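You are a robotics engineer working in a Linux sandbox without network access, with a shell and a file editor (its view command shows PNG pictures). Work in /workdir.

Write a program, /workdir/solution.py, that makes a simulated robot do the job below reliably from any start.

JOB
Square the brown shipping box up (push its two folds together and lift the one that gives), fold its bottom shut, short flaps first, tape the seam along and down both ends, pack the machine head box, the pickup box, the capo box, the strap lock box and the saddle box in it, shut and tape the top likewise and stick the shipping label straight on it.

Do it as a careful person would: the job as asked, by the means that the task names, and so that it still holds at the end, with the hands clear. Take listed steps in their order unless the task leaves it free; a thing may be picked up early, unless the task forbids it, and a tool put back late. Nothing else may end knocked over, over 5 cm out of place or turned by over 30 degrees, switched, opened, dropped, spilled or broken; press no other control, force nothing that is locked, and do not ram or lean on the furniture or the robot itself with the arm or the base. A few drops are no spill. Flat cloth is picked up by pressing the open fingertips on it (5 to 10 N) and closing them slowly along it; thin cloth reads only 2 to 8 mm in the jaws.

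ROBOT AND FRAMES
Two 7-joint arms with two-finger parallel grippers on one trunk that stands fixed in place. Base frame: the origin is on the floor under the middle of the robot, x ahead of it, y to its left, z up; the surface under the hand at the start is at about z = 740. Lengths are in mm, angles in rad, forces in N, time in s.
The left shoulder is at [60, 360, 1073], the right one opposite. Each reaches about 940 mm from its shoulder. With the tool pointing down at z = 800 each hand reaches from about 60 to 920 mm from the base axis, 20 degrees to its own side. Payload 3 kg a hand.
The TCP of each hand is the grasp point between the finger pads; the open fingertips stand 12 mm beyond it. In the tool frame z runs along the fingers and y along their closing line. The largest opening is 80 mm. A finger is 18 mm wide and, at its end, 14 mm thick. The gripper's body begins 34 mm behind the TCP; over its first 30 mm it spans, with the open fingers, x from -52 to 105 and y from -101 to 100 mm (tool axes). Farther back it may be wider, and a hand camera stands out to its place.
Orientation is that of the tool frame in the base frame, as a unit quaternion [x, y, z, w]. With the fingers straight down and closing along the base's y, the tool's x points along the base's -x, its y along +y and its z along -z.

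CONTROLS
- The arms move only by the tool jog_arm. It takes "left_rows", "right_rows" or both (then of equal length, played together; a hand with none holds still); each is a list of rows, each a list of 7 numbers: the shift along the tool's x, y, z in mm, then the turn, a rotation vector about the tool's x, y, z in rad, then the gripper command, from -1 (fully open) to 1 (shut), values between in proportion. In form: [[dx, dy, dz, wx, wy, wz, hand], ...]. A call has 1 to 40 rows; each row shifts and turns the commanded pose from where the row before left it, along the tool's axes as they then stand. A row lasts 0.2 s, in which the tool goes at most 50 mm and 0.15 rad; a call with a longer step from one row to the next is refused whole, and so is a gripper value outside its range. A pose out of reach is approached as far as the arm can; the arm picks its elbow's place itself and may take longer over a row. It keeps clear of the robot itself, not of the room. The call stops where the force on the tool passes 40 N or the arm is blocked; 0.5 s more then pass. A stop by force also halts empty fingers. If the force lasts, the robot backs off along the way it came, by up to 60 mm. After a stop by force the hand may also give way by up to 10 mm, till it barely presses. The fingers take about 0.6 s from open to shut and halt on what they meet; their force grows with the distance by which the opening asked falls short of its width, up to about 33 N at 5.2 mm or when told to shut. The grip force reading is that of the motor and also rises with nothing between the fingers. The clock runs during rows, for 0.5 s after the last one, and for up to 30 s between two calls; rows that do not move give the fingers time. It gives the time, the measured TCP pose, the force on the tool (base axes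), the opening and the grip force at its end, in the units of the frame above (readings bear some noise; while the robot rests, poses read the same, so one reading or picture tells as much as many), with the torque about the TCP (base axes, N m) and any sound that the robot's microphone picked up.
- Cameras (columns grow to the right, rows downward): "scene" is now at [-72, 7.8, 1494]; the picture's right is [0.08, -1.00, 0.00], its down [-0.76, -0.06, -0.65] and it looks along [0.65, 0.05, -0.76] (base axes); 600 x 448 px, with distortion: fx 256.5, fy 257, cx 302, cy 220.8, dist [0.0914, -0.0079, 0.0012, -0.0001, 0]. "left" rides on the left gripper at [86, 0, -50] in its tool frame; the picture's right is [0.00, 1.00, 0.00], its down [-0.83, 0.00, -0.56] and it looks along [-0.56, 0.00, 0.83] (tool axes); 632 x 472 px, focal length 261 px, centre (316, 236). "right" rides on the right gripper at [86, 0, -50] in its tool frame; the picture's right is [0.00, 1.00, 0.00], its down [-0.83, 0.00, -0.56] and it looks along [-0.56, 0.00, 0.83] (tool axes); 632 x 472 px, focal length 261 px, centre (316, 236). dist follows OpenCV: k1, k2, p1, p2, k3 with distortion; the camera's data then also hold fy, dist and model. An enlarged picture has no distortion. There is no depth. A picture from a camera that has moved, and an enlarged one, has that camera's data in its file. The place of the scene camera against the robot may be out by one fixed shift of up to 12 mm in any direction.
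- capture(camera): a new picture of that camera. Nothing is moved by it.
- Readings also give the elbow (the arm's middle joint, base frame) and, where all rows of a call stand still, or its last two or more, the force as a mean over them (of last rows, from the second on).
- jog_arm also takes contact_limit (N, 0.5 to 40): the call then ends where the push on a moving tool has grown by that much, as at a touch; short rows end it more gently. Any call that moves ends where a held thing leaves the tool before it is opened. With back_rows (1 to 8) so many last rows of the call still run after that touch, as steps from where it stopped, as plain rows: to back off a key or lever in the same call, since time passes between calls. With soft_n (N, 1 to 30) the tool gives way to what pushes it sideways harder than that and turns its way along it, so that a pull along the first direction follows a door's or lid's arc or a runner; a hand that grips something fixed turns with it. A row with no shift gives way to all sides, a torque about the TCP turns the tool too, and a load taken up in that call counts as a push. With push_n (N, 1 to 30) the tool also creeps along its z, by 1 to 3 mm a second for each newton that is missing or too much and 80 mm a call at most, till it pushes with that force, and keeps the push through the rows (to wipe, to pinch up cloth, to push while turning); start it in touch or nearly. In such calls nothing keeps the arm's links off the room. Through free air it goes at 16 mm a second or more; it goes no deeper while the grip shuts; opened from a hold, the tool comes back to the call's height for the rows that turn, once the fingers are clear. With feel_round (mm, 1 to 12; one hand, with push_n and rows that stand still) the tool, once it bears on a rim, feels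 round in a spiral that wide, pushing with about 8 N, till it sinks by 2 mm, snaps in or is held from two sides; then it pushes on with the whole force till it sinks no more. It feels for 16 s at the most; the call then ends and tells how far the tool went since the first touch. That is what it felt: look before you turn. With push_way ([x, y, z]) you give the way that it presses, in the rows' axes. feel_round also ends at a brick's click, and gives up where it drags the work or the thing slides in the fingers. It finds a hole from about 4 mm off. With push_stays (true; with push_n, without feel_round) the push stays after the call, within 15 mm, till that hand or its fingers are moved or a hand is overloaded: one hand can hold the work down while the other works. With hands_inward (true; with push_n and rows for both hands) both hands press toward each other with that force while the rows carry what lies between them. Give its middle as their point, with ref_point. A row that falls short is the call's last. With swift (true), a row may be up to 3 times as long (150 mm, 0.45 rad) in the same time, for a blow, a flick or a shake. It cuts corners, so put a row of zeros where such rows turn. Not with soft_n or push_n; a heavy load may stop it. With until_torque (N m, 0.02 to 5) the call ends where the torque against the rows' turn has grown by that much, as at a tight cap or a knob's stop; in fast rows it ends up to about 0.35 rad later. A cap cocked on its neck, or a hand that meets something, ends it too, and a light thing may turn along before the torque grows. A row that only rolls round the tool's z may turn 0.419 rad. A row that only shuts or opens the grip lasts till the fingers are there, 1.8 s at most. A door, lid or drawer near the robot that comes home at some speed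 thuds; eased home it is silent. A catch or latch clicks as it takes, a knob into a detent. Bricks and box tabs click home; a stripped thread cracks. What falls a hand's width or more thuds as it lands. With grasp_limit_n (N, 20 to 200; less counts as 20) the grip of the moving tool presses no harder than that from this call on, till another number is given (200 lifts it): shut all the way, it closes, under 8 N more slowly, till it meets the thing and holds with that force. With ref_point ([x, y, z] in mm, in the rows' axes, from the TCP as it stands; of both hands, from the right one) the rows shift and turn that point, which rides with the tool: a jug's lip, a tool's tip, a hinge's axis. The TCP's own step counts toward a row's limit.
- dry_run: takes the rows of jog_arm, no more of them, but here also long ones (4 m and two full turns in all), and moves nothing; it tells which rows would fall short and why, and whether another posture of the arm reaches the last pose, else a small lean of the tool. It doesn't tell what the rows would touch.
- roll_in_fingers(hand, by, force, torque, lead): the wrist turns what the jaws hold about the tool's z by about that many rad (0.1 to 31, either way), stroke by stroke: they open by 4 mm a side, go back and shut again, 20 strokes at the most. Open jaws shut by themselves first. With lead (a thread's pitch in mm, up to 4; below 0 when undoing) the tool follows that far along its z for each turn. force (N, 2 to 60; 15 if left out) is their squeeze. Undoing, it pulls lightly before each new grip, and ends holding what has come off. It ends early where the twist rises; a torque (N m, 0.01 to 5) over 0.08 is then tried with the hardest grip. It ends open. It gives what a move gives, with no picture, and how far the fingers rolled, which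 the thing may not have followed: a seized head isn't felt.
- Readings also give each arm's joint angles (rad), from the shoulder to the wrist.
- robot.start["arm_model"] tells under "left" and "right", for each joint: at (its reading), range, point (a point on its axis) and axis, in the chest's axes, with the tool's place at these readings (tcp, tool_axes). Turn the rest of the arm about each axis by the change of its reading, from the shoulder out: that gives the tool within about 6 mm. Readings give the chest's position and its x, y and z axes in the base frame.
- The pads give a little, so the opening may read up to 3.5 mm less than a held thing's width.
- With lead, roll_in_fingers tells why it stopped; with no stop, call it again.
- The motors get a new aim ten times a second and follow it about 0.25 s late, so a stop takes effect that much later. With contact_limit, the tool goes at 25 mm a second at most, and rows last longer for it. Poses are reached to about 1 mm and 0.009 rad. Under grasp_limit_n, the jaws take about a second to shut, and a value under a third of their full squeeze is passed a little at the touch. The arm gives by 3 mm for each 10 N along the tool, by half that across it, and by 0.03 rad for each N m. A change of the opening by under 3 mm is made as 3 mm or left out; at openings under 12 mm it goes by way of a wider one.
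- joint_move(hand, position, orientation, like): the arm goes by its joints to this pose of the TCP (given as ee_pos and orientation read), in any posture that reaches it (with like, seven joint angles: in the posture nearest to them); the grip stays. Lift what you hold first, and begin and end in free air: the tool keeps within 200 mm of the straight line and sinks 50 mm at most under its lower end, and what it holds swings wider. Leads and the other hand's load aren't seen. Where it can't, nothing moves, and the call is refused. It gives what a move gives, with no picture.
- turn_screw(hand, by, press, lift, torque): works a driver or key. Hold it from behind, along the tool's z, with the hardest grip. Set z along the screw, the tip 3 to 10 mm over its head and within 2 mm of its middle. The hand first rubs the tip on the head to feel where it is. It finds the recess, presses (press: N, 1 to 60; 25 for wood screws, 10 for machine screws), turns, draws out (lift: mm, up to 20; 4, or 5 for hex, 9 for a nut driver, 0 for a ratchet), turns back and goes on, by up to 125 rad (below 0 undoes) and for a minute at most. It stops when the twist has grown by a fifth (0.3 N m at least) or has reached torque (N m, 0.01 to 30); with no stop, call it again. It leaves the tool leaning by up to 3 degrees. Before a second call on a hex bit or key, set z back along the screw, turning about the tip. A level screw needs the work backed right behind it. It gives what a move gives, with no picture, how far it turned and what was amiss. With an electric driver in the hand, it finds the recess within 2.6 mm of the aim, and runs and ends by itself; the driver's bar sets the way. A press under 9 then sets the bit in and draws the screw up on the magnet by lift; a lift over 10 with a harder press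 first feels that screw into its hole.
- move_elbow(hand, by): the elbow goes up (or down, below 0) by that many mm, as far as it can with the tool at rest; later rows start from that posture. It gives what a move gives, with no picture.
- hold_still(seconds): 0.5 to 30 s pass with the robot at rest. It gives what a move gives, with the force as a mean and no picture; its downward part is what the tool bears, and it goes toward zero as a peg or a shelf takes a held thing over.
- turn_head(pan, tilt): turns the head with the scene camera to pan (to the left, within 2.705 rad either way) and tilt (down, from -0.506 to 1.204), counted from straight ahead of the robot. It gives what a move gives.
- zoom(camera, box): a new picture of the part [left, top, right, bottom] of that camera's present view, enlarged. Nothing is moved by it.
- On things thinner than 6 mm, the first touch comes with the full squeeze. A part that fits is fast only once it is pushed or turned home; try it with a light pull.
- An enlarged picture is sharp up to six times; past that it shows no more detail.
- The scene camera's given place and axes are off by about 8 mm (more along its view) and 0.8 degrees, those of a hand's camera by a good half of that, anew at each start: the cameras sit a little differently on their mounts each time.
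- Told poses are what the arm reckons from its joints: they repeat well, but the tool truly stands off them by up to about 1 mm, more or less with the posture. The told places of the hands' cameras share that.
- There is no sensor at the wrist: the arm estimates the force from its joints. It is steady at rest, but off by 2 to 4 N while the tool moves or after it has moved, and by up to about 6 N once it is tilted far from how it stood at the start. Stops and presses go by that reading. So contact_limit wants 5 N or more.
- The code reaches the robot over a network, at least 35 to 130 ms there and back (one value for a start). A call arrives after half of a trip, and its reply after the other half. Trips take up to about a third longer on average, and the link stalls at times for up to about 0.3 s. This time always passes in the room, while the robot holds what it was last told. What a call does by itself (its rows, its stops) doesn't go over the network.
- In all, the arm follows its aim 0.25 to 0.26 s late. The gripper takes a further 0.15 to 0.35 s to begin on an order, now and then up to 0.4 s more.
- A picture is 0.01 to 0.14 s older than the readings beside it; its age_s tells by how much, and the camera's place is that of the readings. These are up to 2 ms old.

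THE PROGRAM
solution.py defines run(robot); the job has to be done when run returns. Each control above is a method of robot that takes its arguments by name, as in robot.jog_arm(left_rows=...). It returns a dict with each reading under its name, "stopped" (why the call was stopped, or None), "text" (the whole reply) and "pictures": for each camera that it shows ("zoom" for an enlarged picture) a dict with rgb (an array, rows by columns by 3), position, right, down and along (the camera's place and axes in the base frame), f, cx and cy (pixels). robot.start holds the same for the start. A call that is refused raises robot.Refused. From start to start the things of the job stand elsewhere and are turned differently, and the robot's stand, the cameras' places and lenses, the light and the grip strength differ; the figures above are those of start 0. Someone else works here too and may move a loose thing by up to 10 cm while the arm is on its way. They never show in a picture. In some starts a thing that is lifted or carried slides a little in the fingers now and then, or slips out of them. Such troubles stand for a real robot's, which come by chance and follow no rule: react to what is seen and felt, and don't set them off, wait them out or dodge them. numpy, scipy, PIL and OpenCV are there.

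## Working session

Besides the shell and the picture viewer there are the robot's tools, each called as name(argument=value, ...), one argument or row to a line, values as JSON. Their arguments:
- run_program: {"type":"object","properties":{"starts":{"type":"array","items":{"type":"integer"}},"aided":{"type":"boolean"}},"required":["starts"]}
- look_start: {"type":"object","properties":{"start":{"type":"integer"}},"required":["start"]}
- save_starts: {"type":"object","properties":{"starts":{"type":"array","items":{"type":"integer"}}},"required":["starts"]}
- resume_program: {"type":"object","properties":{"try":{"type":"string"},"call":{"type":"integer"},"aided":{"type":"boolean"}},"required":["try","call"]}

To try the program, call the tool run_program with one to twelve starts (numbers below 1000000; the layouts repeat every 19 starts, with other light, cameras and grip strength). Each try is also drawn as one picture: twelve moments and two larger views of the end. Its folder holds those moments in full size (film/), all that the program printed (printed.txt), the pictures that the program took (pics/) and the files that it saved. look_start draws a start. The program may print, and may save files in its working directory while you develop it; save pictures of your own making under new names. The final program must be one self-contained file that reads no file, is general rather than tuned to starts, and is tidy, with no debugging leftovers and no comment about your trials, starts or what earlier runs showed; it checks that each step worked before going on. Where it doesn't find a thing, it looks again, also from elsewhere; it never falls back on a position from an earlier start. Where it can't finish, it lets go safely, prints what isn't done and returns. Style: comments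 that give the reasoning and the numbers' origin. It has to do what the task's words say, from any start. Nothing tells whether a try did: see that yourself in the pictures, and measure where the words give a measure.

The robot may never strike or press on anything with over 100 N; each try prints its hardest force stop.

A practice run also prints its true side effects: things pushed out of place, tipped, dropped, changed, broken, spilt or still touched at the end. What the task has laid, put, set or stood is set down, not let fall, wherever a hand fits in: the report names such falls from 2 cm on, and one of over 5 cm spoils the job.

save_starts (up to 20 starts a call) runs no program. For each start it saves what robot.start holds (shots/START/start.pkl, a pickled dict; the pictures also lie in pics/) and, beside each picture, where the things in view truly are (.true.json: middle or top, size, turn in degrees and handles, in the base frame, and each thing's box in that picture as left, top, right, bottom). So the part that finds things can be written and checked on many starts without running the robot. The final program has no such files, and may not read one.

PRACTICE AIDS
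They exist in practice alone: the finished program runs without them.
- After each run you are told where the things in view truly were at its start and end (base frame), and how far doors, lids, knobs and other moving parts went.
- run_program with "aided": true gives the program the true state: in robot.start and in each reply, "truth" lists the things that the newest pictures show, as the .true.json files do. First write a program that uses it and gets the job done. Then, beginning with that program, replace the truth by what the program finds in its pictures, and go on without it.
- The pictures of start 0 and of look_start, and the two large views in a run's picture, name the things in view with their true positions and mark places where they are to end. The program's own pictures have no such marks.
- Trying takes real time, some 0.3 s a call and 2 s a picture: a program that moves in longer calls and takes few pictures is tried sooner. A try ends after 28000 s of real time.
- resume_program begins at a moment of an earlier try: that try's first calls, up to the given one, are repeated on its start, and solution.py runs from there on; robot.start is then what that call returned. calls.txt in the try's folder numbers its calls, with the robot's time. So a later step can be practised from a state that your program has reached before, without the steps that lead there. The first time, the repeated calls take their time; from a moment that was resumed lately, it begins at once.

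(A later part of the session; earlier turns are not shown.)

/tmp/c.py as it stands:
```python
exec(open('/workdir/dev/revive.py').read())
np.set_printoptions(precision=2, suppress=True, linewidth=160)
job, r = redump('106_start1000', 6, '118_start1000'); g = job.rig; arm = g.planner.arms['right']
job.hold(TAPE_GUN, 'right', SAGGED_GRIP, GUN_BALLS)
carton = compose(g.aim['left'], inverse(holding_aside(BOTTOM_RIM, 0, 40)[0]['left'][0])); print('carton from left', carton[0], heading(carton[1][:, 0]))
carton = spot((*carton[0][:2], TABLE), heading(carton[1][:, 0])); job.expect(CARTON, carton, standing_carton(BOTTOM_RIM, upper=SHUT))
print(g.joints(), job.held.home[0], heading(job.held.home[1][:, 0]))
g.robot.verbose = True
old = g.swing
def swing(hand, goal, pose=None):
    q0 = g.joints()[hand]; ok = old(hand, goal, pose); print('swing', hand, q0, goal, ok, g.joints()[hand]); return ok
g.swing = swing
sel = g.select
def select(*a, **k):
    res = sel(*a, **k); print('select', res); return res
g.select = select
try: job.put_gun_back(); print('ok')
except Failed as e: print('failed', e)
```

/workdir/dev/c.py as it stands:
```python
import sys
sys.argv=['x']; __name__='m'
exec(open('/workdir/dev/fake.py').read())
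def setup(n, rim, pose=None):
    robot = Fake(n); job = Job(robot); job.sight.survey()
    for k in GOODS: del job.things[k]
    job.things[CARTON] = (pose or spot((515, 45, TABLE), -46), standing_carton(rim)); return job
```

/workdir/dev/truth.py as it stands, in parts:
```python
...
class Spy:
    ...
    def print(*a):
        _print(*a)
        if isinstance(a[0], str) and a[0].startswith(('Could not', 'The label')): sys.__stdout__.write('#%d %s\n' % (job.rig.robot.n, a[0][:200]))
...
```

run_program(
  starts=[1008,1009,1010,1011,1012,1013,1014,1015],
)

```text
start 1008: the program ran to its end; ended at 1236 s after 778 calls; force stops 0; side effects: none; picture: runs/121_start1008/film.png
truly, at the start (base frame, mm): brown shipping box middle [463.0, 150.0, 742.0], turned -107.0 degrees; machine head box middle [661.0, 320.0, 759.0], turned 85.0 degrees; brown shipping box inside top [421.0, 163.0, 829.0], turned -107.0 degrees; pickup box middle [325.0, 373.0, 758.0], turned -93.0 degrees; capo box middle [446.0, 464.0, 754.0], turned 168.0 degrees; strap lock box middle [560.0, 340.0, 755.0], turned 90.0 degrees; saddle box middle [460.0, 362.0, 752.0], turned 95.0 degrees; shipping label middle [696.0, -353.0, 815.0], turned -79.0 degrees; brown shipping box front top flap middle [554.0, 123.0, 742.0], turned to 0.0 degrees (shut 90.0, open 0.0); brown shipping box left top flap middle [558.0, 152.0, 749.0], turned to 0.0 degrees (shut 90.0, open 0.0); brown shipping box back top flap middle [505.0, -42.0, 752.0], turned to 0.0 degrees (shut 90.0, open 0.0); brown shipping box left wall middle [472.0, 178.0, 749.0], turned to 2.0 degrees (shut 90.0, open 0.0); brown shipping box back wall middle [414.0, -15.0, 752.0], turned to 178.0 degrees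 (shut 90.0, open 0.0); shipping box leaflet middle [865.0, 184.0, 873.0], turned -107.0 degrees; brown shipping box left bottom flap middle [385.0, 204.0, 749.0], turned to 0.0 degrees (shut 90.0, open 0.0); brown shipping box front bottom flap middle [373.0, 177.0, 742.0], turned to 0.0 degrees (shut 90.0, open 0.0)
truly, at the end (base frame, mm): brown shipping box middle [448.0, -34.0, 792.0], turned 131.0 degrees; machine head box middle [445.0, 84.0, 766.0], turned -138.0 degrees; brown shipping box inside top [514.0, 24.0, 748.0], turned 131.0 degrees; pickup box middle [553.0, -55.0, 765.0], turned 41.0 degrees; capo box middle [506.0, 20.0, 757.0], turned -139.0 degrees; strap lock box middle [507.0, 18.0, 786.0], turned -139.0 degrees; saddle box middle [508.0, 18.0, 814.0], turned -139.0 degrees; shipping label middle [492.0, 3.0, 845.0], turned 42.0 degrees
truly, parts that move: brown shipping box front top flap turns from 90 (shut) to 0 (open) degrees: 0 at the start, -0.6 to 90.3 on the way, 90.2 at the end; brown shipping box left top flap turns from 90 (shut) to 0 (open) degrees: 0 at the start, -1.3 to 90 on the way, 89.9 at the end; brown shipping box back top flap turns from 90 (shut) to 0 (open) degrees: 0 at the start, -0.4 to 90.2 on the way, 90.2 at the end; brown shipping box left wall turns from 90 (shut) to 0 (open) degrees: 2 at the start, 2 to 99.4 on the way, 89.5 at the end; brown shipping box back wall turns from 90 (shut) to 0 (open) degrees: 178 at the start, 80.6 to 178 on the way, 90.5 at the end; brown shipping box left bottom flap turns from 90 (shut) to 0 (open) degrees: 0 at the start, 0 to 90.9 on the way, 89.7 at the end; brown shipping box front bottom flap turns from 90 (shut) to 0 (open) degrees: 0 at the start, 0 to 90.3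 on the way, 90 at the end; brown shipping box back bottom flap turns from 90 (shut) to 0 (open) degrees: 0 at the start, -9.1 to 90.3 on the way, 90 at the end
Could not tape its bottom: no posture of the arms serves for the move.

start 1009: the program ran to its end; ended at 1173 s after 751 calls; force stops 0; side effects: none; picture: runs/121_start1009/film.png
truly, at the start (base frame, mm): brown shipping box middle [459.0, 257.0, 742.0], turned -100.0 degrees; machine head box middle [453.0, 470.0, 759.0], turned -93.0 degrees; brown shipping box inside top [415.0, 265.0, 829.0], turned -100.0 degrees; pickup box middle [362.0, 564.0, 758.0], turned 108.0 degrees; capo box middle [572.0, 526.0, 754.0], turned 76.0 degrees; strap lock box middle [672.0, 427.0, 755.0], turned -145.0 degrees; saddle box middle [748.0, 289.0, 752.0], turned -82.0 degrees; shipping label middle [744.0, -273.0, 815.0], turned -112.0 degrees; brown shipping box back top flap middle [521.0, 71.0, 752.0], turned to 0.0 degrees (shut 90.0, open 0.0); red tape gun middle [512.0, -154.0, 769.0], turned -5.0 degrees; brown shipping box back wall middle [428.0, 88.0, 752.0], turned to 178.0 degrees (shut 90.0, open 0.0); brown shipping box left bottom flap middle [375.0, 302.0, 749.0], turned to 0.0 degrees (shut 90.0, open 0.0); brown shipping box front bottom flap middle [366.0, 274.0, 742.0], turned to 0.0 degrees (shut 90.0, open 0.0); brown shipping box left wall middle [464.0, 286.0, 749.0], turned to 2.0 degrees (shut 90.0, open 0.0); brown shipping box front top flap middle [551.0, 240.0, 742.0], turned to 0.0 degrees (shut 90.0, open 0.0); brown shipping box back bottom flap middle [335.0, 105.0, 752.0], turned to 0.0 degrees (shut 90.0, open 0.0)
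truly, at the end (base frame, mm): brown shipping box middle [449.0, -11.0, 792.0], turned 134.0 degrees; machine head box middle [437.0, 104.0, 766.0], turned 44.0 degrees; brown shipping box inside top [512.0, 50.0, 748.0], turned 134.0 degrees; pickup box middle [589.0, 9.0, 765.0], turned 44.0 degrees; capo box middle [502.0, 46.0, 757.0], turned -136.0 degrees; strap lock box middle [504.0, 43.0, 786.0], turned 44.0 degrees; saddle box middle [504.0, 43.0, 814.0], turned -136.0 degrees; shipping label middle [493.0, 31.0, 845.0], turned 44.0 degrees; brown shipping box right top flap middle [461.0, 103.0, 839.0], turned to 89.9 degrees (shut 90.0, open 0.0)
truly, parts that move: brown shipping box back top flap turns from 90 (shut) to 0 (open) degrees: 0 at the start, 0 to 90.3 on the way, 90.2 at the end; brown shipping box back wall turns from 90 (shut) to 0 (open) degrees: 178 at the start, 79.9 to 178 on the way, 90.3 at the end; brown shipping box left bottom flap turns from 90 (shut) to 0 (open) degrees: 0 at the start, 0 to 90.4 on the way, 89.7 at the end; brown shipping box front bottom flap turns from 90 (shut) to 0 (open) degrees: 0 at the start, -0.2 to 90.3 on the way, 90 at the end; brown shipping box left wall turns from 90 (shut) to 0 (open) degrees: 2 at the start, 2 to 100.1 on the way, 89.7 at the end; brown shipping box front top flap turns from 90 (shut) to 0 (open) degrees: 0 at the start, -0.2 to 90.3 on the way, 90.2 at the end; brown shipping box back bottom flap turns from 90 (shut) to 0 (open) degrees: 0 at the start, -7.3 to 90.3 on the way, 90 at the end; brown shipping box left top flap turns from 90 (shut) to 0 (open) degrees: 0 at the start, -0.1 to 90 on the way, 89.9 at the end
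Could not pack the pickup box: the pickup box has been moved.
Could not pack the capo box: stopped in row 3 (left hand): the held thing left the tool; the commanded pose is now the measured one.
Could not pack the saddle box: stopped (left hand): the held thing left the tool; the commanded pose is now the measured one.

start 1010: the program ran to its end; ended at 1094 s after 746 calls; force stops 0; side effects: none; picture: runs/121_start1010/film.png
truly, at the start (base frame, mm): brown shipping box middle [535.0, 171.0, 742.0], turned -90.0 degrees; machine head box middle [510.0, 380.0, 759.0], turned -86.0 degrees; brown shipping box inside top [490.0, 171.0, 829.0], turned -90.0 degrees; pickup box middle [407.0, 358.0, 758.0], turned 89.0 degrees; capo box middle [626.0, 448.0, 754.0], turned -21.0 degrees; strap lock box middle [722.0, 413.0, 755.0], turned -74.0 degrees; saddle box middle [731.0, 27.0, 752.0], turned -78.0 degrees; shipping label middle [680.0, -380.0, 815.0], turned -90.0 degrees; brown shipping box back bottom flap middle [441.0, -1.0, 752.0], turned to 0.0 degrees (shut 90.0, open 0.0); brown shipping box back wall middle [535.0, -1.0, 752.0], turned to 178.0 degrees (shut 90.0, open 0.0); red tape gun middle [549.0, -216.0, 769.0], turned 2.0 degrees; brown shipping box left wall middle [535.0, 200.0, 749.0], turned to 2.0 degrees (shut 90.0, open 0.0); brown shipping box left bottom flap middle [445.0, 200.0, 749.0], turned to 0.0 degrees (shut 90.0, open 0.0); brown shipping box back top flap middle [629.0, -1.0, 752.0], turned to 0.0 degrees (shut 90.0, open 0.0); brown shipping box left top flap middle [625.0, 200.0, 749.0], turned to 0.0 degrees (shut 90.0, open 0.0); brown shipping box front bottom flap middle [441.0,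 171.0, 742.0], turned to 0.0 degrees (shut 90.0, open 0.0)
truly, at the end (base frame, mm): brown shipping box middle [445.0, -31.0, 792.0], turned 131.0 degrees; machine head box middle [438.0, 82.0, 766.0], turned 42.0 degrees; brown shipping box inside top [511.0, 27.0, 748.0], turned 131.0 degrees; pickup box middle [582.0, -22.0, 765.0], turned 40.0 degrees; capo box middle [500.0, 21.0, 757.0], turned 40.0 degrees; strap lock box middle [502.0, 18.0, 786.0], turned -139.0 degrees; saddle box middle [503.0, 18.0, 814.0], turned 40.0 degrees; shipping label middle [491.0, 7.0, 845.0], turned 41.0 degrees
truly, parts that move: brown shipping box back bottom flap turns from 90 (shut) to 0 (open) degrees: 0 at the start, -9.4 to 90.3 on the way, 90 at the end; brown shipping box back wall turns from 90 (shut) to 0 (open) degrees: 178 at the start, 80.1 to 178 on the way, 90.5 at the end; brown shipping box left wall turns from 90 (shut) to 0 (open) degrees: 2 at the start, 2 to 99.9 on the way, 89.5 at the end; brown shipping box left bottom flap turns from 90 (shut) to 0 (open) degrees: 0 at the start, -0.1 to 90.7 on the way, 89.7 at the end; brown shipping box back top flap turns from 90 (shut) to 0 (open) degrees: 0 at the start, -0.3 to 90.3 on the way, 90.2 at the end; brown shipping box left top flap turns from 90 (shut) to 0 (open) degrees: 0 at the start, -1.3 to 90 on the way, 89.9 at the end; brown shipping box front bottom flap turns from 90 (shut) to 0 (open) degrees: 0 at the start, -0.2 to 90.3 on the way, 90 at the end; brown shipping box front top flap turns from 90 (shut) to 0 (open) degrees: 0 at the start, -0.7 to 90.3 on the way, 90.2 at the end
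Could not tape its bottom: stopped (right hand): the held thing left the tool; the commanded pose is now the measured one.

start 1011: the program ran to its end; ended at 979 s after 647 calls; force stops 0; side effects: none; picture: runs/121_start1011/film.png
truly, at the start (base frame, mm): brown shipping box middle [535.0, 171.0, 742.0], turned -90.0 degrees; machine head box middle [512.0, 434.0, 759.0], turned 79.0 degrees; brown shipping box inside top [490.0, 171.0, 829.0], turned -90.0 degrees; pickup box middle [399.0, 355.0, 758.0], turned 1.0 degrees; capo box middle [590.0, 375.0, 754.0], turned -92.0 degrees; strap lock box middle [669.0, 386.0, 755.0], turned -107.0 degrees; saddle box middle [809.0, 172.0, 752.0], turned -24.0 degrees; shipping label middle [680.0, -380.0, 815.0], turned -90.0 degrees; brown shipping box back bottom flap middle [441.0, -1.0, 752.0], turned to 0.0 degrees (shut 90.0, open 0.0); brown shipping box back wall middle [535.0, -1.0, 752.0], turned to 178.0 degrees (shut 90.0, open 0.0); red tape gun middle [548.0, -216.0, 769.0], turned 2.0 degrees; brown shipping box left bottom flap middle [445.0, 200.0, 749.0], turned to 0.0 degrees (shut 90.0, open 0.0); brown shipping box left wall middle [535.0, 200.0, 749.0], turned to 2.0 degrees (shut 90.0, open 0.0); brown shipping box back top flap middle [629.0, -1.0, 752.0], turned to 0.0 degrees (shut 90.0, open 0.0); brown shipping box front bottom flap middle [441.0, 171.0, 742.0], turned to 0.0 degrees (shut 90.0, open 0.0); brown shipping box left top flap middle [626.0, 200.0, 749.0], turned to 0.0 degrees (shut 90.0, open 0.0)
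truly, at the end (base frame, mm): brown shipping box middle [444.0, -36.0, 792.0], turned 131.0 degrees; machine head box middle [436.0, 78.0, 766.0], turned -138.0 degrees; brown shipping box inside top [510.0, 22.0, 748.0], turned 131.0 degrees; pickup box middle [578.0, -29.0, 765.0], turned 40.0 degrees; capo box middle [498.0, 16.0, 757.0], turned 40.0 degrees; strap lock box middle [502.0, 16.0, 786.0], turned 41.0 degrees; saddle box middle [501.0, 15.0, 814.0], turned 40.0 degrees; shipping label middle [489.0, 4.0, 845.0], turned 41.0 degrees
truly, parts that move: brown shipping box back bottom flap turns from 90 (shut) to 0 (open) degrees: 0 at the start, -7.7 to 90.3 on the way, 90 at the end; brown shipping box back wall turns from 90 (shut) to 0 (open) degrees: 178 at the start, 79.4 to 178 on the way, 90.4 at the end; brown shipping box left bottom flap turns from 90 (shut) to 0 (open) degrees: 0 at the start, 0 to 90 on the way, 89.7 at the end; brown shipping box left wall turns from 90 (shut) to 0 (open) degrees: 2 at the start, 2 to 100.6 on the way, 89.6 at the end; brown shipping box back top flap turns from 90 (shut) to 0 (open) degrees: 0 at the start, -0.3 to 90.3 on the way, 90.2 at the end; brown shipping box front bottom flap turns from 90 (shut) to 0 (open) degrees: 0 at the start, -0.2 to 90.3 on the way, 90 at the end; brown shipping box left top flap turns from 90 (shut) to 0 (open) degrees: 0 at the start, -1.3 to 90 on the way, 89.9 at the end; brown shipping box front top flap turns from 90 (shut) to 0 (open) degrees: 0 at the start, -0.4 to 90.3 on the way, 90.2 at the end

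start 1012: the program ran to its end; ended at 1094 s after 699 calls; force stops 0; side effects: none; picture: runs/121_start1012/film.png
truly, at the start (base frame, mm): brown shipping box middle [545.0, 154.0, 742.0], turned -111.0 degrees; machine head box middle [466.0, 447.0, 759.0], turned 77.0 degrees; brown shipping box inside top [503.0, 169.0, 829.0], turned -111.0 degrees; pickup box middle [367.0, 376.0, 758.0], turned -101.0 degrees; capo box middle [723.0, 410.0, 754.0], turned -135.0 degrees; strap lock box middle [612.0, 436.0, 755.0], turned -180.0 degrees; saddle box middle [782.0, 246.0, 752.0], turned 165.0 degrees; shipping label middle [750.0, -374.0, 815.0], turned -52.0 degrees; brown shipping box left bottom flap middle [470.0, 213.0, 749.0], turned to 0.0 degrees (shut 90.0, open 0.0); brown shipping box back top flap middle [572.0, -40.0, 752.0], turned to 0.0 degrees (shut 90.0, open 0.0); brown shipping box front bottom flap middle [456.0, 187.0, 742.0], turned to 0.0 degrees (shut 90.0, open 0.0); brown shipping box front top flap middle [633.0, 120.0, 742.0], turned to 0.0 degrees (shut 90.0, open 0.0); red tape gun middle [602.0, -175.0, 769.0], turned -2.0 degrees; brown shipping box back wall middle [484.0, -7.0, 752.0], turned to 178.0 degrees (shut 90.0, open 0.0); brown shipping box left top flap middle [640.0, 149.0, 749.0], turned to 0.0 degrees (shut 90.0, open 0.0); brown shipping box left wall middle [555.0, 181.0, 749.0], turned to 2.0 degrees (shut 90.0, open 0.0)
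truly, at the end (base frame, mm): brown shipping box middle [443.0, -31.0, 792.0], turned 131.0 degrees; machine head box middle [440.0, 83.0, 766.0], turned -141.0 degrees; brown shipping box inside top [510.0, 26.0, 748.0], turned 131.0 degrees; pickup box middle [548.0, -52.0, 765.0], turned 40.0 degrees; capo box middle [496.0, 22.0, 757.0], turned 41.0 degrees; strap lock box middle [500.0, 20.0, 786.0], turned -140.0 degrees; saddle box middle [499.0, 20.0, 814.0], turned -139.0 degrees; shipping label middle [489.0, 5.0, 845.0], turned 41.0 degrees
truly, parts that move: brown shipping box left bottom flap turns from 90 (shut) to 0 (open) degrees: 0 at the start, 0 to 91.2 on the way, 89.7 at the end; brown shipping box back top flap turns from 90 (shut) to 0 (open) degrees: 0 at the start, 0 to 90.3 on the way, 90.2 at the end; brown shipping box front bottom flap turns from 90 (shut) to 0 (open) degrees: 0 at the start, -0.3 to 90.3 on the way, 90 at the end; brown shipping box front top flap turns from 90 (shut) to 0 (open) degrees: 0 at the start, -0.4 to 90.3 on the way, 90.2 at the end; brown shipping box back wall turns from 90 (shut) to 0 (open) degrees: 178 at the start, 81 to 178 on the way, 90.4 at the end; brown shipping box left top flap turns from 90 (shut) to 0 (open) degrees: 0 at the start, -0.6 to 90 on the way, 89.9 at the end; brown shipping box left wall turns from 90 (shut) to 0 (open) degrees: 2 at the start, 2 to 99 on the way, 89.6 at the end; brown shipping box back bottom flap turns from 90 (shut) to 0 (open) degrees: 0 at the start, -9.8 to 90.3 on the way, 90 at the end

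start 1013: the program ran to its end; ended at 1049 s after 675 calls; force stops 0; side effects: none; picture: runs/121_start1013/film.png
truly, at the start (base frame, mm): brown shipping box middle [535.0, 171.0, 742.0], turned -90.0 degrees; machine head box middle [726.0, 376.0, 759.0], turned -90.0 degrees; brown shipping box inside top [490.0, 171.0, 829.0], turned -90.0 degrees; pickup box middle [411.0, 440.0, 758.0], turned -83.0 degrees; capo box middle [594.0, 447.0, 754.0], turned -87.0 degrees; strap lock box middle [798.0, 248.0, 755.0], turned -62.0 degrees; saddle box middle [821.0, 36.0, 752.0], turned -68.0 degrees; shipping label middle [680.0, -380.0, 815.0], turned -90.0 degrees; brown shipping box back bottom flap middle [441.0, -1.0, 752.0], turned to 0.0 degrees (shut 90.0, open 0.0); brown shipping box back wall middle [535.0, -1.0, 752.0], turned to 178.0 degrees (shut 90.0, open 0.0); brown shipping box left bottom flap middle [445.0, 200.0, 749.0], turned to 0.0 degrees (shut 90.0, open 0.0); brown shipping box front bottom flap middle [441.0, 171.0, 742.0], turned to 0.0 degrees (shut 90.0, open 0.0); brown shipping box left wall middle [535.0, 200.0, 749.0], turned to 2.0 degrees (shut 90.0, open 0.0); brown shipping box back top flap middle [629.0, -1.0, 752.0], turned to 0.0 degrees (shut 90.0, open 0.0); red tape gun middle [548.0, -216.0, 769.0], turned 2.0 degrees; brown shipping box left top flap middle [626.0, 200.0, 749.0], turned to 0.0 degrees (shut 90.0, open 0.0)
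truly, at the end (base frame, mm): brown shipping box middle [448.0, -34.0, 792.0], turned 131.0 degrees; machine head box middle [437.0, 77.0, 766.0], turned 42.0 degrees; brown shipping box inside top [514.0, 24.0, 748.0], turned 131.0 degrees; pickup box middle [549.0, -57.0, 765.0], turned 41.0 degrees; capo box middle [502.0, 17.0, 757.0], turned 41.0 degrees; strap lock box middle [508.0, 18.0, 786.0], turned -139.0 degrees; saddle box middle [504.0, 14.0, 814.0], turned -139.0 degrees; shipping label middle [491.0, 6.0, 845.0], turned 41.0 degrees
truly, parts that move: brown shipping box back bottom flap turns from 90 (shut) to 0 (open) degrees: 0 at the start, -8.6 to 90.3 on the way, 90 at the end; brown shipping box back wall turns from 90 (shut) to 0 (open) degrees: 178 at the start, 80.1 to 178 on the way, 90.5 at the end; brown shipping box left bottom flap turns from 90 (shut) to 0 (open) degrees: 0 at the start, -0.1 to 90.7 on the way, 89.7 at the end; brown shipping box front bottom flap turns from 90 (shut) to 0 (open) degrees: 0 at the start, -0.3 to 90.3 on the way, 90 at the end; brown shipping box left wall turns from 90 (shut) to 0 (open) degrees: 2 at the start, 2 to 99.9 on the way, 89.5 at the end; brown shipping box back top flap turns from 90 (shut) to 0 (open) degrees: 0 at the start, -0.2 to 90.3 on the way, 90.2 at the end; brown shipping box left top flap turns from 90 (shut) to 0 (open) degrees: 0 at the start, -1.1 to 90 on the way, 89.9 at the end; brown shipping box front top flap turns from 90 (shut) to 0 (open) degrees: 0 at the start, -0.3 to 90.3 on the way, 90.2 at the end

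start 1014: the program ran to its end; ended at 1006 s after 669 calls; force stops 0; side effects: none; picture: runs/121_start1014/film.png
truly, at the start (base frame, mm): brown shipping box middle [535.0, 171.0, 742.0], turned -90.0 degrees; machine head box middle [717.0, 415.0, 759.0], turned 73.0 degrees; brown shipping box inside top [490.0, 171.0, 829.0], turned -90.0 degrees; pickup box middle [402.0, 385.0, 758.0], turned 135.0 degrees; capo box middle [596.0, 448.0, 754.0], turned -57.0 degrees; strap lock box middle [803.0, 151.0, 755.0], turned 128.0 degrees; saddle box middle [788.0, -21.0, 752.0], turned -13.0 degrees; shipping label middle [680.0, -380.0, 815.0], turned -90.0 degrees; red tape gun middle [548.0, -216.0, 769.0], turned 2.0 degrees; brown shipping box left bottom flap middle [445.0, 200.0, 749.0], turned to 0.0 degrees (shut 90.0, open 0.0); brown shipping box back top flap middle [629.0, -1.0, 752.0], turned to 0.0 degrees (shut 90.0, open 0.0); brown shipping box back wall middle [535.0, -1.0, 752.0], turned to 178.0 degrees (shut 90.0, open 0.0); brown shipping box front bottom flap middle [441.0, 171.0, 742.0], turned to 0.0 degrees (shut 90.0, open 0.0); brown shipping box left wall middle [535.0, 200.0, 749.0], turned to 2.0 degrees (shut 90.0, open 0.0); brown shipping box back bottom flap middle [441.0, -1.0, 752.0], turned to 0.0 degrees (shut 90.0, open 0.0); brown shipping box left top flap middle [626.0, 200.0, 749.0], turned to 0.0 degrees (shut 90.0, open 0.0)
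truly, at the end (base frame, mm): brown shipping box middle [443.0, -29.0, 792.0], turned 131.0 degrees; machine head box middle [438.0, 85.0, 766.0], turned -139.0 degrees; brown shipping box inside top [510.0, 28.0, 748.0], turned 131.0 degrees; pickup box middle [581.0, -21.0, 765.0], turned 40.0 degrees; capo box middle [500.0, 23.0, 757.0], turned 41.0 degrees; strap lock box middle [500.0, 21.0, 786.0], turned -140.0 degrees; saddle box middle [499.0, 20.0, 814.0], turned 41.0 degrees; shipping label middle [488.0, 9.0, 845.0], turned 41.0 degrees
truly, parts that move: brown shipping box left bottom flap turns from 90 (shut) to 0 (open) degrees: 0 at the start, 0 to 90.4 on the way, 89.7 at the end; brown shipping box back top flap turns from 90 (shut) to 0 (open) degrees: 0 at the start, -0.3 to 90.3 on the way, 90.2 at the end; brown shipping box back wall turns from 90 (shut) to 0 (open) degrees: 178 at the start, 79.9 to 178 on the way, 90.2 at the end; brown shipping box front bottom flap turns from 90 (shut) to 0 (open) degrees: 0 at the start, 0 to 90.3 on the way, 90 at the end; brown shipping box left wall turns from 90 (shut) to 0 (open) degrees: 2 at the start, 2 to 100.1 on the way, 89.8 at the end; brown shipping box back bottom flap turns from 90 (shut) to 0 (open) degrees: 0 at the start, -8.6 to 90.3 on the way, 90 at the end; brown shipping box left top flap turns from 90 (shut) to 0 (open) degrees: 0 at the start, -1.3 to 90 on the way, 89.9 at the end; brown shipping box front top flap turns from 90 (shut) to 0 (open) degrees: 0 at the start, -0.5 to 90.3 on the way, 90.2 at the end

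start 1015: the program ran to its end; ended at 1064 s after 674 calls; force stops 0; side effects: none; picture: runs/121_start1015/film.png
truly, at the start (base frame, mm): brown shipping box middle [435.0, 171.0, 742.0], turned -90.0 degrees; machine head box middle [410.0, 380.0, 759.0], turned -86.0 degrees; brown shipping box inside top [390.0, 171.0, 829.0], turned -90.0 degrees; pickup box middle [304.0, 435.0, 758.0], turned 163.0 degrees; capo box middle [490.0, 375.0, 754.0], turned -92.0 degrees; strap lock box middle [706.0, 172.0, 755.0], turned -102.0 degrees; saddle box middle [669.0, 288.0, 752.0], turned 158.0 degrees; shipping label middle [580.0, -380.0, 815.0], turned -90.0 degrees; brown shipping box back wall middle [435.0, -1.0, 752.0], turned to 178.0 degrees (shut 90.0, open 0.0); brown shipping box back bottom flap middle [341.0, -1.0, 752.0], turned to 0.0 degrees (shut 90.0, open 0.0); brown shipping box back top flap middle [529.0, -1.0, 752.0], turned to 0.0 degrees (shut 90.0, open 0.0); red tape gun middle [449.0, -216.0, 769.0], turned 2.0 degrees; brown shipping box left bottom flap middle [345.0, 200.0, 749.0], turned to 0.0 degrees (shut 90.0, open 0.0); brown shipping box left wall middle [435.0, 200.0, 749.0], turned to 2.0 degrees (shut 90.0, open 0.0); brown shipping box front bottom flap middle [341.0, 171.0, 742.0], turned to 0.0 degrees (shut 90.0, open 0.0); brown shipping box front top flap middle [529.0, 171.0, 742.0], turned to 0.0 degrees (shut 90.0, open 0.0)
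truly, at the end (base frame, mm): brown shipping box middle [446.0, -29.0, 792.0], turned 132.0 degrees; machine head box middle [447.0, 84.0, 766.0], turned 35.0 degrees; brown shipping box inside top [511.0, 29.0, 748.0], turned 132.0 degrees; pickup box middle [551.0, -53.0, 765.0], turned -139.0 degrees; capo box middle [500.0, 22.0, 757.0], turned 41.0 degrees; strap lock box middle [502.0, 20.0, 786.0], turned -139.0 degrees; saddle box middle [503.0, 22.0, 814.0], turned -140.0 degrees; shipping label middle [491.0, 8.0, 845.0], turned 42.0 degrees
truly, parts that move: brown shipping box back wall turns from 90 (shut) to 0 (open) degrees: 178 at the start, 79.6 to 178 on the way, 90.2 at the end; brown shipping box back bottom flap turns from 90 (shut) to 0 (open) degrees: 0 at the start, -8.2 to 90.3 on the way, 90 at the end; brown shipping box back top flap turns from 90 (shut) to 0 (open) degrees: 0 at the start, -0.2 to 90.3 on the way, 90.2 at the end; brown shipping box left bottom flap turns from 90 (shut) to 0 (open) degrees: 0 at the start, -0.1 to 91 on the way, 89.7 at the end; brown shipping box left wall turns from 90 (shut) to 0 (open) degrees: 2 at the start, 2 to 100.4 on the way, 89.8 at the end; brown shipping box front bottom flap turns from 90 (shut) to 0 (open) degrees: 0 at the start, -0.2 to 90.3 on the way, 90 at the end; brown shipping box front top flap turns from 90 (shut) to 0 (open) degrees: 0 at the start, -0.6 to 90.3 on the way, 90.2 at the end; brown shipping box left top flap turns from 90 (shut) to 0 (open) degrees: 0 at the start, -1.2 to 90 on the way, 89.9 at the end
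```

```bash
cd /workdir && ls runs/121_start1008 && for s in 1008 1009 1010 1011 1012 1013 1014 1015; do echo "== $s"; cat runs/121_start$s/printed.txt; done; cmp solution.py old/solution_121.py && echo same
```

```text
calls.txt
film
film.png
pics
printed.txt
solution.py
== 1008
Could not tape its bottom: no posture of the arms serves for the move.
== 1009
Could not pack the pickup box: the pickup box has been moved.
Could not pack the capo box: stopped in row 3 (left hand): the held thing left the tool; the commanded pose is now the measured one.
Could not pack the saddle box: stopped (left hand): the held thing left the tool; the commanded pose is now the measured one.
== 1010
Could not tape its bottom: stopped (right hand): the held thing left the tool; the commanded pose is now the measured one.
== 1011
== 1012
== 1013
== 1014
== 1015
same
```

View /workdir/runs/121_start1008/film.png

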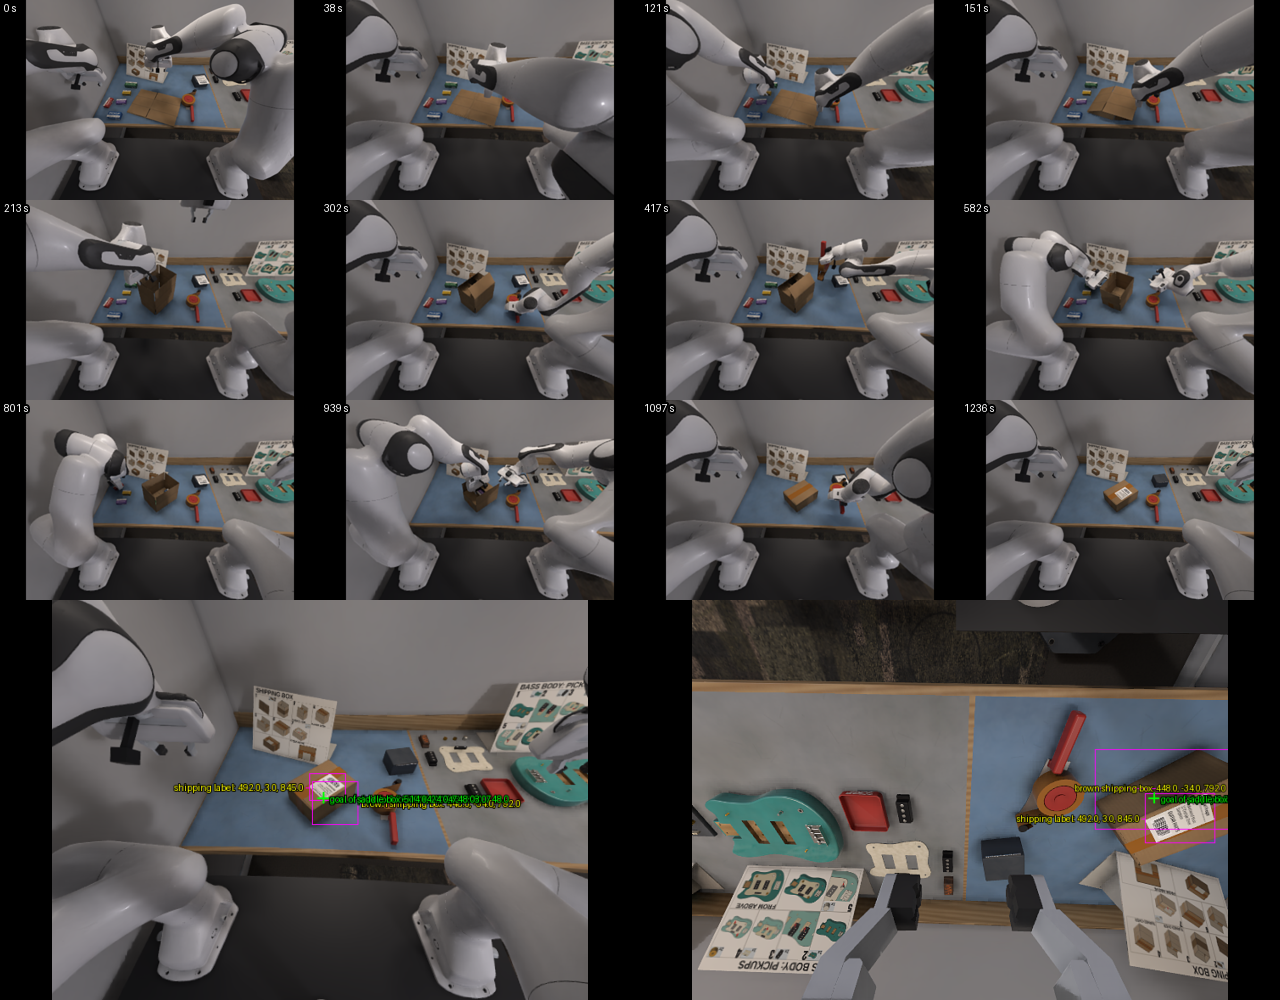

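```bash
cd /workdir && cat dev/own.py; echo ------; cat dev/ends.py; echo ------; cat dev/looks.py; echo; sed -n 1,30p runs/121_start1008/calls.txt | cut -c1-200; ls runs/121_start1008/pics | wc -l; ls runs/121_start1008/film
```

```text
"""own.py run_start lo hi: montage of the program's own pictures taken in those calls"""
import sys, glob, cv2, numpy as np, re
d = 'runs/' + sys.argv[1].replace('_', '_start'); lo, hi = int(sys.argv[2]), int(sys.argv[3])
calls = [l.split() for l in open(d + '/calls.txt')]; zooms = [int(c[0]) for c in calls if c[3] == 'zoom']
files = sorted(glob.glob(d + '/pics/*_zoom.png'), key=lambda f: int(re.findall(r'(\d+)_zoom', f)[0]))
print(len(zooms), len(files)); tiles = []
for n, f in zip(zooms[::-1], files[::-1]):
    if lo <= n <= hi:
        t = cv2.resize(cv2.imread(f), (474, 354)); cv2.putText(t, str(n), (5, 20), 0, 0.7, (0, 0, 255), 2); tiles.insert(0, t)
n = 3
while len(tiles) % n: tiles.append(tiles[0] * 0)
cv2.imwrite('/tmp/m.png', np.vstack([np.hstack(tiles[i:i + n]) for i in range(0, len(tiles), n)]))
------
"""ends.py run_start:call:rim(b|t) ...: the end walls, rectified, 3 px/mm"""
import sys; A = sys.argv[1:]
exec(open('/workdir/dev/c.py').read())
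src = open('/workdir/dev/truth.py').read(); exec(src[src.index('def plain'):src.index('def true_carton')])
tiles = []
for a in A:
    run, c, rim = a.split(':'); rim = BOTTOM_RIM if rim == 'b' else TOP_RIM
    d = rich(pickle.load(open(glob.glob('/workdir/runs/%s/look_%04d.pkl' % (run.replace('_', '_start'), int(c)))[0], 'rb'))); pose = d['things'][CARTON][0]
    for v in d['views']:
        im = cv2.imdecode(np.frombuffer(v['rgb'], np.uint8), 1); view = View(v['camera'], dict(v['pic'], rgb=im), Unknown(v['error'], [0] * 6), v['mat'], v['balls'])
        for end in (-1, 1):
            if (local(pose, view.pose()[0])[0] * end) < END + 30: continue
            y, z = np.meshgrid(np.arange(-50, 50, 1 / 3), np.arange(-8, 112, 1 / 3)); P = place(pose, np.stack([0 * y + end * END, y, rim + BOARD - z], -1))
            t = view.read(view.rgb, view.pixels(P)); r = np.log((t[..., 0] + 2) / (t[..., 1] + 2)); r = cv2.GaussianBlur(r, (0, 0), 2); m = np.median(r[40:300])
            t = np.uint8(np.clip(80 + (r - m) * 900, 0, 255)); t = cv2.cvtColor(t, cv2.COLOR_GRAY2BGR)
            for k in range(0, 111, 10): cv2.line(t, (0, 24 + 3 * k), (20 + 20 * (k % 50 == 0), 24 + 3 * k), (0, 255, 255), 1)
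            cv2.putText(t, '%s %s%+d' % (a, v['camera'][0], end), (45, 350), 0, 0.55, (0, 0, 255), 2); tiles.append(t)
n = min(6, len(tiles))
while len(tiles) % n: tiles.append(tiles[0] * 0)
cv2.imwrite('/tmp/m.png', np.vstack([np.hstack(tiles[i:i + n]) for i in range(0, len(tiles), n)]))
------
"""looks.py run_start:call[:cams] ...: montage of the pictures recorded at those looks"""
import sys, glob, pickle, cv2, numpy as np
tiles = []
for a in sys.argv[1:]:
    run, c, *cams = a.split(':')
    d = pickle.load(open(glob.glob('/workdir/runs/%s/look_%04d.pkl' % (run.replace('_', '_start'), int(c)))[0], 'rb'))
    for v in d['views']:
        if cams and v['camera'][0] not in cams[0]: continue
        t = np.zeros((472, 632, 3), np.uint8); im = cv2.imdecode(np.frombuffer(v['rgb'], np.uint8), 1)[:, :, ::-1]; t[:im.shape[0], :im.shape[1]] = im[:472, :632]
        cv2.putText(t, a + v['camera'][0], (5, 20), 0, 0.6, (0, 0, 255), 2); tiles.append(t)
n = 3 if len(tiles) > 4 else min(2, len(tiles))
while len(tiles) % n: tiles.append(tiles[0] * 0)
cv2.imwrite('/tmp/m.png', np.vstack([np.hstack(tiles[i:i + n]) for i in range(0, len(tiles), n)]))

1 1.5 s joint_move
2 3.6 s joint_move
3 5.6 s joint_move
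4 5.8 s zoom
5 6.2 s zoom
6 7.2 s zoom
7 7.4 s zoom
8 9.0 s zoom
9 9.2 s zoom
10 11.7 s zoom
11 11.9 s zoom
12 13.4 s zoom
13 14.2 s zoom
14 14.7 s zoom
15 15.0 s zoom
16 15.5 s zoom
17 15.7 s zoom
18 16.2 s zoom
19 16.5 s zoom
20 17.0 s zoom
21 17.2 s zoom
22 17.7 s zoom
23 20.6 s joint_move
24 20.7 s zoom
25 25.9 s joint_move
26 26.7 s joint_move
27 26.8 s zoom
28 30.1 s joint_move
29 32.3 s joint_move
30 32.4 s zoom
550
00_0s.png
01_38s.png
02_121s.png
03_151s.png
04_213s.png
05_302s.png
06_417s.png
07_582s.png
08_801s.png
09_939s.png
10_1097s.png
11_1236s.png
```

```bash
cd /workdir && cat src/h_run.py; sed -n 266,520p src/g_job.py
```

```text
def run(robot):
    job = Job(robot)
    steps = job.steps()
    while steps and job.do(*steps[0]):
        del steps[0]
    if steps:
        print("Not done:", ", ".join(what for what, *_ in steps) + ".")
        guesses = [(guess + off,) for off in (0, -15, 15)]
        self.shear, = self.sight.find(CARTON, lambda shear: standing_carton(rim, shear), guesses)

    def set_square(self, rim, beyond):
        rig, work = self.rig, self.work[rim]
        _, (over, down, racked, stood, away) = self.approach(
            CARTON, lambda *sides: overbending(rim, self.shear, beyond, self.relative(CARTON, work), sides),
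            [(1, 1), (1, -1), (-1, 1), (-1, -1)], {"left": 50, "right": 50})
        rig.move(chain([over, down]), step=25)
        if not rig.take({"left": BOARD, "right": BOARD}):
            raise Failed("the short flaps are not in the fingers")
        rig.move(racked, step=20, turn=0.1)
        rig.move(stood)
        rig.grip({"left": 40, "right": 40})
        rig.move(away)
        self.expect(CARTON, work)
        self.see_shear(rim, 90)
        if abs(self.shear - 90) > 5:
            raise Failed(f"the carton's walls rest at {self.shear:.0f} degrees")

    def fold_flaps(self, rim):
        """Folds the upper end's flaps, the short ones first."""
        rig = self.rig
        (side,), (over, down, bend, *_) = self.approach(
            CARTON, lambda side: folding(rim, side), [(-1,), (1,)], {"left": 50, "right": 0})
        rig.move(chain([over, down]), step=25)
        if not rig.take({"left": BOARD}):
            raise Failed("the short flap is not in the fingers")
        rig.move(bend, step=8, turn=0.06)
        self.unrack(rim)
        push, hook, across, inward, roll, lift, *rest = within(self.where(CARTON), folding(rim, side))[3:]
        rig.move(push, step=8)
        rig.grip({"left": 80})
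        rig.move(hook, step=10)
        rig.move(across, step=25, jaws={"right": 40})
        rig.move(inward, step=15)
        if not rig.take({"right": BOARD}):
            raise Failed("the long flap is not in the fingers")
        rig.move(roll, step=10, turn=0.06)
        rig.move(lift, step=25)
        self.expect(CARTON, solids=standing_carton(rim, upper=(85, 85, 0, 0)))
        rig.ready({0: rest}, {}, [CARTON], stay=["right"])
        _, down, hook, leave, flat, away = rest
        rig.move(down, step=20)
        rig.move(hook, step=8)
        rig.grip({"right": 12})
        rig.move(leave, step=15)
        rig.move(flat, step=10, last=GENTLY)
        rig.move(away, step=20)
        if self.see_long_flaps(rim, AJAR) < 20:
            raise Failed("a long flap has not stayed bent")

    def unrack(self, rim):
        """Draws the end in the left hand sideways till the walls are square; the other end stays by its friction.

        The flap twists between the leaning pads as it is bent. Racked by 3 degrees, the walls jam the other flap.
        """
        seen = self.sight.look(CARTON, lambda shear: standing_carton(rim, shear, (FIRST_BEND, 0, 0, 0)), [(90,)])
        if seen:
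            rack = seen.values[6] - 90
            half_way = -HALF_LONG * sin(rack) * seen.pose()[1][:, 1]
            self.rig.move({"left": [shifted(self.rig.aim["left"], 2 * half_way)]}, step=GENTLY)
            self.expect(CARTON, compose(shifted(seen.pose(), half_way), spot((0, 0, 0), rack)))
        self.expect(CARTON, solids=standing_carton(rim))

    def see_long_flaps(self, rim, expected):
        """The lesser angle of the upper long flaps."""
        self.expect(CARTON, solids=standing_carton(rim, upper=expected))
        guesses = [expected[2:], *((angle, angle) for angle in (60, 25, 0))]
        return min(self.sight.find(CARTON, lambda *long: standing_carton(rim, upper=(*expected[:2], *long)), guesses))

    def turn_over(self):
        rig = self.rig
        now = heading(self.where(CARTON)[1][:, 0])
        (yaw,), (over, near, align, *_) = self.approach(
            CARTON, flipping, [(goal - now,) for goal in FLIP_HEADINGS], {"left": 80, "right": 80})
        rig.move(chain([over, near]), step=20)
        rig.move(align, step=4)
        # As it swings into line it also slides along its seam; clamped off its middle, it would drag on the bench.
        self.expect(CARTON, compose(self.where(CARTON), spot((0, 0, 0), yaw)))
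        seen = self.sight.look(CARTON)
        level, clamp, turned, down, away = phases = within(self.where(CARTON), flipping(0))[3:]
        if not seen or rig.unfit(phases):
            raise Failed("the carton has not swung into line between the hands")
        rig.move(level, step=10)
        rig.move(clamp, step=4)
        rig.move(turned, step=20, turn=0.1)
        rig.move(down, step=5)
        rig.move(away, step=10)
        self.expect(CARTON, solids=standing_carton(TOP_RIM))
        self.shear = 90.0
        self.sight.find(CARTON)
        del self.work[BOTTOM_RIM]

    # ---- the tape

    def drag_gun(self, goal):
        rig = self.rig
        keys = [(along, pitch, side) for along in (-190, -235, -275) for pitch in (0, -20, 20) for side in (1, -1)]
        _, (over, near, down, drag, lift) = self.approach(
            TAPE_GUN, lambda *key: dragging_gun(self.relative(TAPE_GUN, goal), *key), keys, {"right": 50})
        rig.move(chain([over, near]))
        rig.move(down, contact_limit=12)
        if not rig.take({"right": HANDLE_WIDTH}):
            raise Failed("the tape gun is not in the fingers")
        rig.move(drag, step=6, turn=0.04)
        rig.grip({"right": 50})
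        rig.move(lift)
        self.expect(TAPE_GUN, goal)
        self.sight.find(TAPE_GUN)

    def take_gun(self):
        rig = self.rig
        strayed = apart(self.where(TAPE_GUN), self.gun_place)[0] > 15
        if strayed and self.reserve(TAPE_GUN, [fetching_gun(GUN_GRIP)], {"right": 50}) < 0.1:
            self.drag_gun(self.gun_place)
        _, (over, near, down, lift) = self.approach(TAPE_GUN, lambda: fetching_gun(GUN_GRIP), [()], {"right": 50})
        rig.move(chain([over, near]))
        rig.move(down, contact_limit=12)
        if not rig.take({"right": HANDLE_WIDTH}):
            raise Failed("the tape gun is not in the fingers")
        self.hold(TAPE_GUN, "right", SAGGED_GRIP, GUN_BALLS)
        rig.move(lift, step=20)

    def put_gun_back(self):
        rig = self.rig
        _, near, down, away = phases = within(self.held.home, fetching_gun(GUN_GRIP))
        rig.ready({0: phases}, {}, self.things)   # the gun fits between them, as it came from there
        rig.move(near, step=25)
        rig.move(down, step=GENTLY)
        rig.grip({"right": 50})
        self.release(self.held.home)
        rig.move(away, step=25)

    def tape_seam(self, rim):
        """Tapes the upper end and puts the gun back. A tape that has stuck is not laid again on a second try."""
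        if rim not in self.taped or TAPE_GUN in self.dropped:
            self.take_gun()
        if rim not in self.taped:
            self.run_gun(rim)
            self.taped.add(rim)
        if self.held:
            self.put_gun_back()
        if self.see_long_flaps(rim, SHUT) < 80:
            self.taped.remove(rim)
            raise Failed("the tape does not hold the flaps down")

    def run_gun(self, rim):
        rig = self.rig
        for _ in range(3):
            hold, (over, down, *_) = self.approach(
                CARTON, lambda *hold: taping_held(rim, self.held.grip, hold), HOLDS, {"left": 80})
            carton, grip = self.where(CARTON), self.sight.held(TAPE_GUN, "right", GUN, self.held.grip)
            self.held = self.held._replace(grip=grip)
            phases = within(carton, taping_held(rim, grip, hold))
            rig.set_elbow("right", phases)   # the wrist passes close by its singular posture at the first edge
            if not rig.unfit(phases):
                break
        else:
            raise Failed("the tape gun does not stay put in the fingers")

        def go(phase, step):
            """Tells whether tape came off the roll, as it does when it sticks."""
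            rig.heard = ""
            rig.move(within(carton, taping(rim, grip))[phase], step=step, turn=0.08)
            return "rip" in rig.heard

        def dab_till(sound, way, most=8):
            """Weak jaws are prised open by a steady push on the roller; they do bear a short one."""
            stop, way = rig.aim["right"], carton[1] @ way
            for deeper in range(3, most + 1, 5):
                if sound not in rig.heard:
                    rig.move({"right": [shifted(stop, by * way) for by in (-10, -10, deeper, deeper)]}, step=14)
            return sound in rig.heard

        def along_wall(phases, way):
            """What was heard at each stop, with a "+" where the tape took and a "|" where it snapped."""
            marks = ""
            for phase in phases:
                go(phase, 5)
                dab_till("rip", way)
                sounds = "".join("+|"[sound == "snap"] for sound in re.findall("rip|snap", rig.heard))
                marks += re.sub(r"\++", "+", sounds)
            return marks

        rig.move(chain([over, down]), step=12, last=GENTLY)
        self.expect(CARTON, solids=standing_carton(rim, upper=SHUT))
        seated, near = rig.opening("right"), along_wall((1, 2, 3), -X)
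        go(4, 5)
        carton = shifted(carton, (4 + TOP_GIVE - rig.press("right", -Z, 10, 20)) * Z)   # the top as it is felt
        top = [go(5, 6) and "snap" not in rig.heard]
        rig.move({"left": over["left"]}, step=25)
        plans = {key: within(carton, taping_held(rim, grip, key))[8:] for key in (hold, *HOLDS)}
        rig.set_elbow("right", plans[hold])
        over, down, *_ = plans[rig.ready(plans, {}, [CARTON], stay=["right"])]
        rig.move(down, step=15, last=GENTLY)
        top.append(go(6, 10) and "snap" not in rig.heard)
        far = along_wall((7, 8, 9), X)
        grip = (grip[0], rot(Z, PRISING * max(0, rig.opening("right") - seated)) @ grip[1])
        go(10, 4)
        dab_till("snap", X, 13)   # the blade has to bear on the wall
        go(11, 8)
        rig.move(over)
        # Only the piece that runs over the top counts on the walls, and it has to reach two of the stops.
        if not all(top) or not near.endswith("++") or not far.startswith("++"):
            raise Failed("the tape has not stuck all the way")

    # ---- the goods

    def pick(self, name, hands=HANDS):
        """Takes a small box up. Tells whether the hand holds it upright and in line, as it does if it can."""
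        rig, box = self.rig, self.goods[name]
        plans = pickings(box, hands)
        (hand, side, pitch, yaw), (over, near, down, lift) = self.approach(
            name, lambda *key: plans[key], plans, dict.fromkeys(HANDS, goods_jaws(box)))
        rig.move(chain([over, near]))
        aimed_at = self.where(name)
        if self.sight.look(name) and apart(aimed_at, self.where(name))[0] > 15:   # a finger would come down on it
            raise Failed(f"the {name} has been moved")
        rig.move(down, step=GENTLY, contact_limit=8)
        in_line = rig.take({hand: box.width}, 20)
        if not -5 < rig.opening(hand) - box.width < 24:   # so much more it reads when askew
            raise Failed(f"the {name} is not in the fingers")
        balls = [(along * (box.length / 2 - 25), 0, box.height / 2, 32) for along in (-1, 0, 1)]
        self.hold(name, hand, goods_grip(box, side, pitch), balls, side)
        rig.move(lift, step=25)
        return in_line and pitch == yaw == 0

    def free_place(self):
        """A place for the held box off the work, where the hand can take it upright; failing that, its old one."""
        name, hand, grip, home, side = self.held
        box, ranked = self.goods[name], []
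        handy = np.array([520, 380 if hand == "left" else -330, TABLE])
        for point in grid(handy, 320):
            if self.room.inside(point) > box.length / 2 + 25 and all(
                    np.linalg.norm(point - work[0]) > WORK_RADIUS + box.length / 2 for work in self.work.values()):
                for yaw in range(0, 360, 45):
                    # The open fingers need room at its long sides.
                    space = self.room.space(spot(point, yaw), (box.length / 2, box.width / 2 + 15))
                    ranked += [(np.linalg.norm(point - handy) / 8 - min(50, space), spot(point, yaw))] * int(space > 16)
        places = [pose for _, pose in sorted(ranked, key=lambda r: r[0])]
        plan, arm = picking(hand, grip) + picking(hand, goods_grip(box, side))[:3], self.rig.planner.arms[hand]
        for _ in range(12):
            with self.room.supposing({"work": (self.work[TOP_RIM], standing_carton(TOP_RIM))}):
                _, key, _ = self.rig.select({k: within(pose, plan) for k, pose in enumerate(places[:200])},
                                            {hand: goods_jaws(box)})
            if key is None:
                break
            pose, load, arm.load = places.pop(key), arm.load, []
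            with self.room.supposing({name: (pose, box.solids()), **goods_after(name)}):
                reserve, arm.load = self.squaring_reserve(), load
            if reserve > min(self.spare, 0) - 0.2:
                return pose
        return home
```

```bash
cd /workdir && cat > dev/taped.py <<'EOF'
"""taped.py run_start ...: the program's own pictures after each tape run (the longest stretches without a picture) and the end"""
import sys, glob, cv2, numpy as np, re
rows = []
for a in sys.argv[1:]:
    d = 'runs/' + a.replace('_', '_start')
    calls = [l.split() for l in open(d + '/calls.txt')]; zooms = [int(c[0]) for c in calls if c[3] == 'zoom']
    files = sorted(glob.glob(d + '/pics/*_zoom.png'), key=lambda f: int(re.findall(r'(\d+)_zoom', f)[0]))
    at = dict(zip(zooms[::-1], files[::-1]))
    gaps = [(z0, z1) for z0, z1 in zip(zooms, zooms[1:]) if z1 - z0 > 26]
    print(a, [(z0, z1) for z0, z1 in gaps]); tiles = []
    for z0, z1 in gaps[:1] + gaps[-1:] if len(gaps) <= 2 else gaps[-2:]:
        for n in [z for z in zooms if z >= z1][:2]:
            t = cv2.resize(cv2.imread(at[n]), (380, 284)); cv2.putText(t, '%s %d' % (a, n), (5, 20), 0, 0.6, (0, 0, 255), 2); tiles.append(t)
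    t = cv2.resize(cv2.imread(at[zooms[-1]]), (380, 284)); tiles.append(t)
    while len(tiles) < 5: tiles.append(t * 0)
    rows.append(np.hstack(tiles))
cv2.imwrite('/tmp/m.png', np.vstack(rows))
EOF
python3 dev/taped.py 121_1008 121_1009 121_1010 121_1011
```

```text
121_1008 [(207, 235), (265, 307), (639, 686), (736, 769)]
121_1009 [(205, 245), (623, 660), (712, 748)]
121_1010 [(187, 227), (594, 631), (682, 719)]
121_1011 [(186, 225), (524, 561), (608, 644)]
```

```bash
cd /workdir && sed -i 's/for z0, z1 in gaps\[:1\].*$/for z0, z1 in gaps[-3:-1]:/' dev/taped.py && python3 dev/taped.py 121_1008 121_1009 121_1010 121_1011 && cp /tmp/m.png /tmp/m1.png && python3 dev/taped.py 121_1012 121_1013 121_1014 121_1015
```

```text
121_1008 [(207, 235), (265, 307), (639, 686), (736, 769)]
121_1009 [(205, 245), (623, 660), (712, 748)]
121_1010 [(187, 227), (594, 631), (682, 719)]
121_1011 [(186, 225), (524, 561), (608, 644)]
121_1012 [(198, 237), (573, 611), (660, 694)]
121_1013 [(191, 231), (549, 589), (640, 672)]
121_1014 [(206, 247), (547, 582), (631, 665)]
121_1015 [(205, 242), (548, 586), (638, 671)]
```

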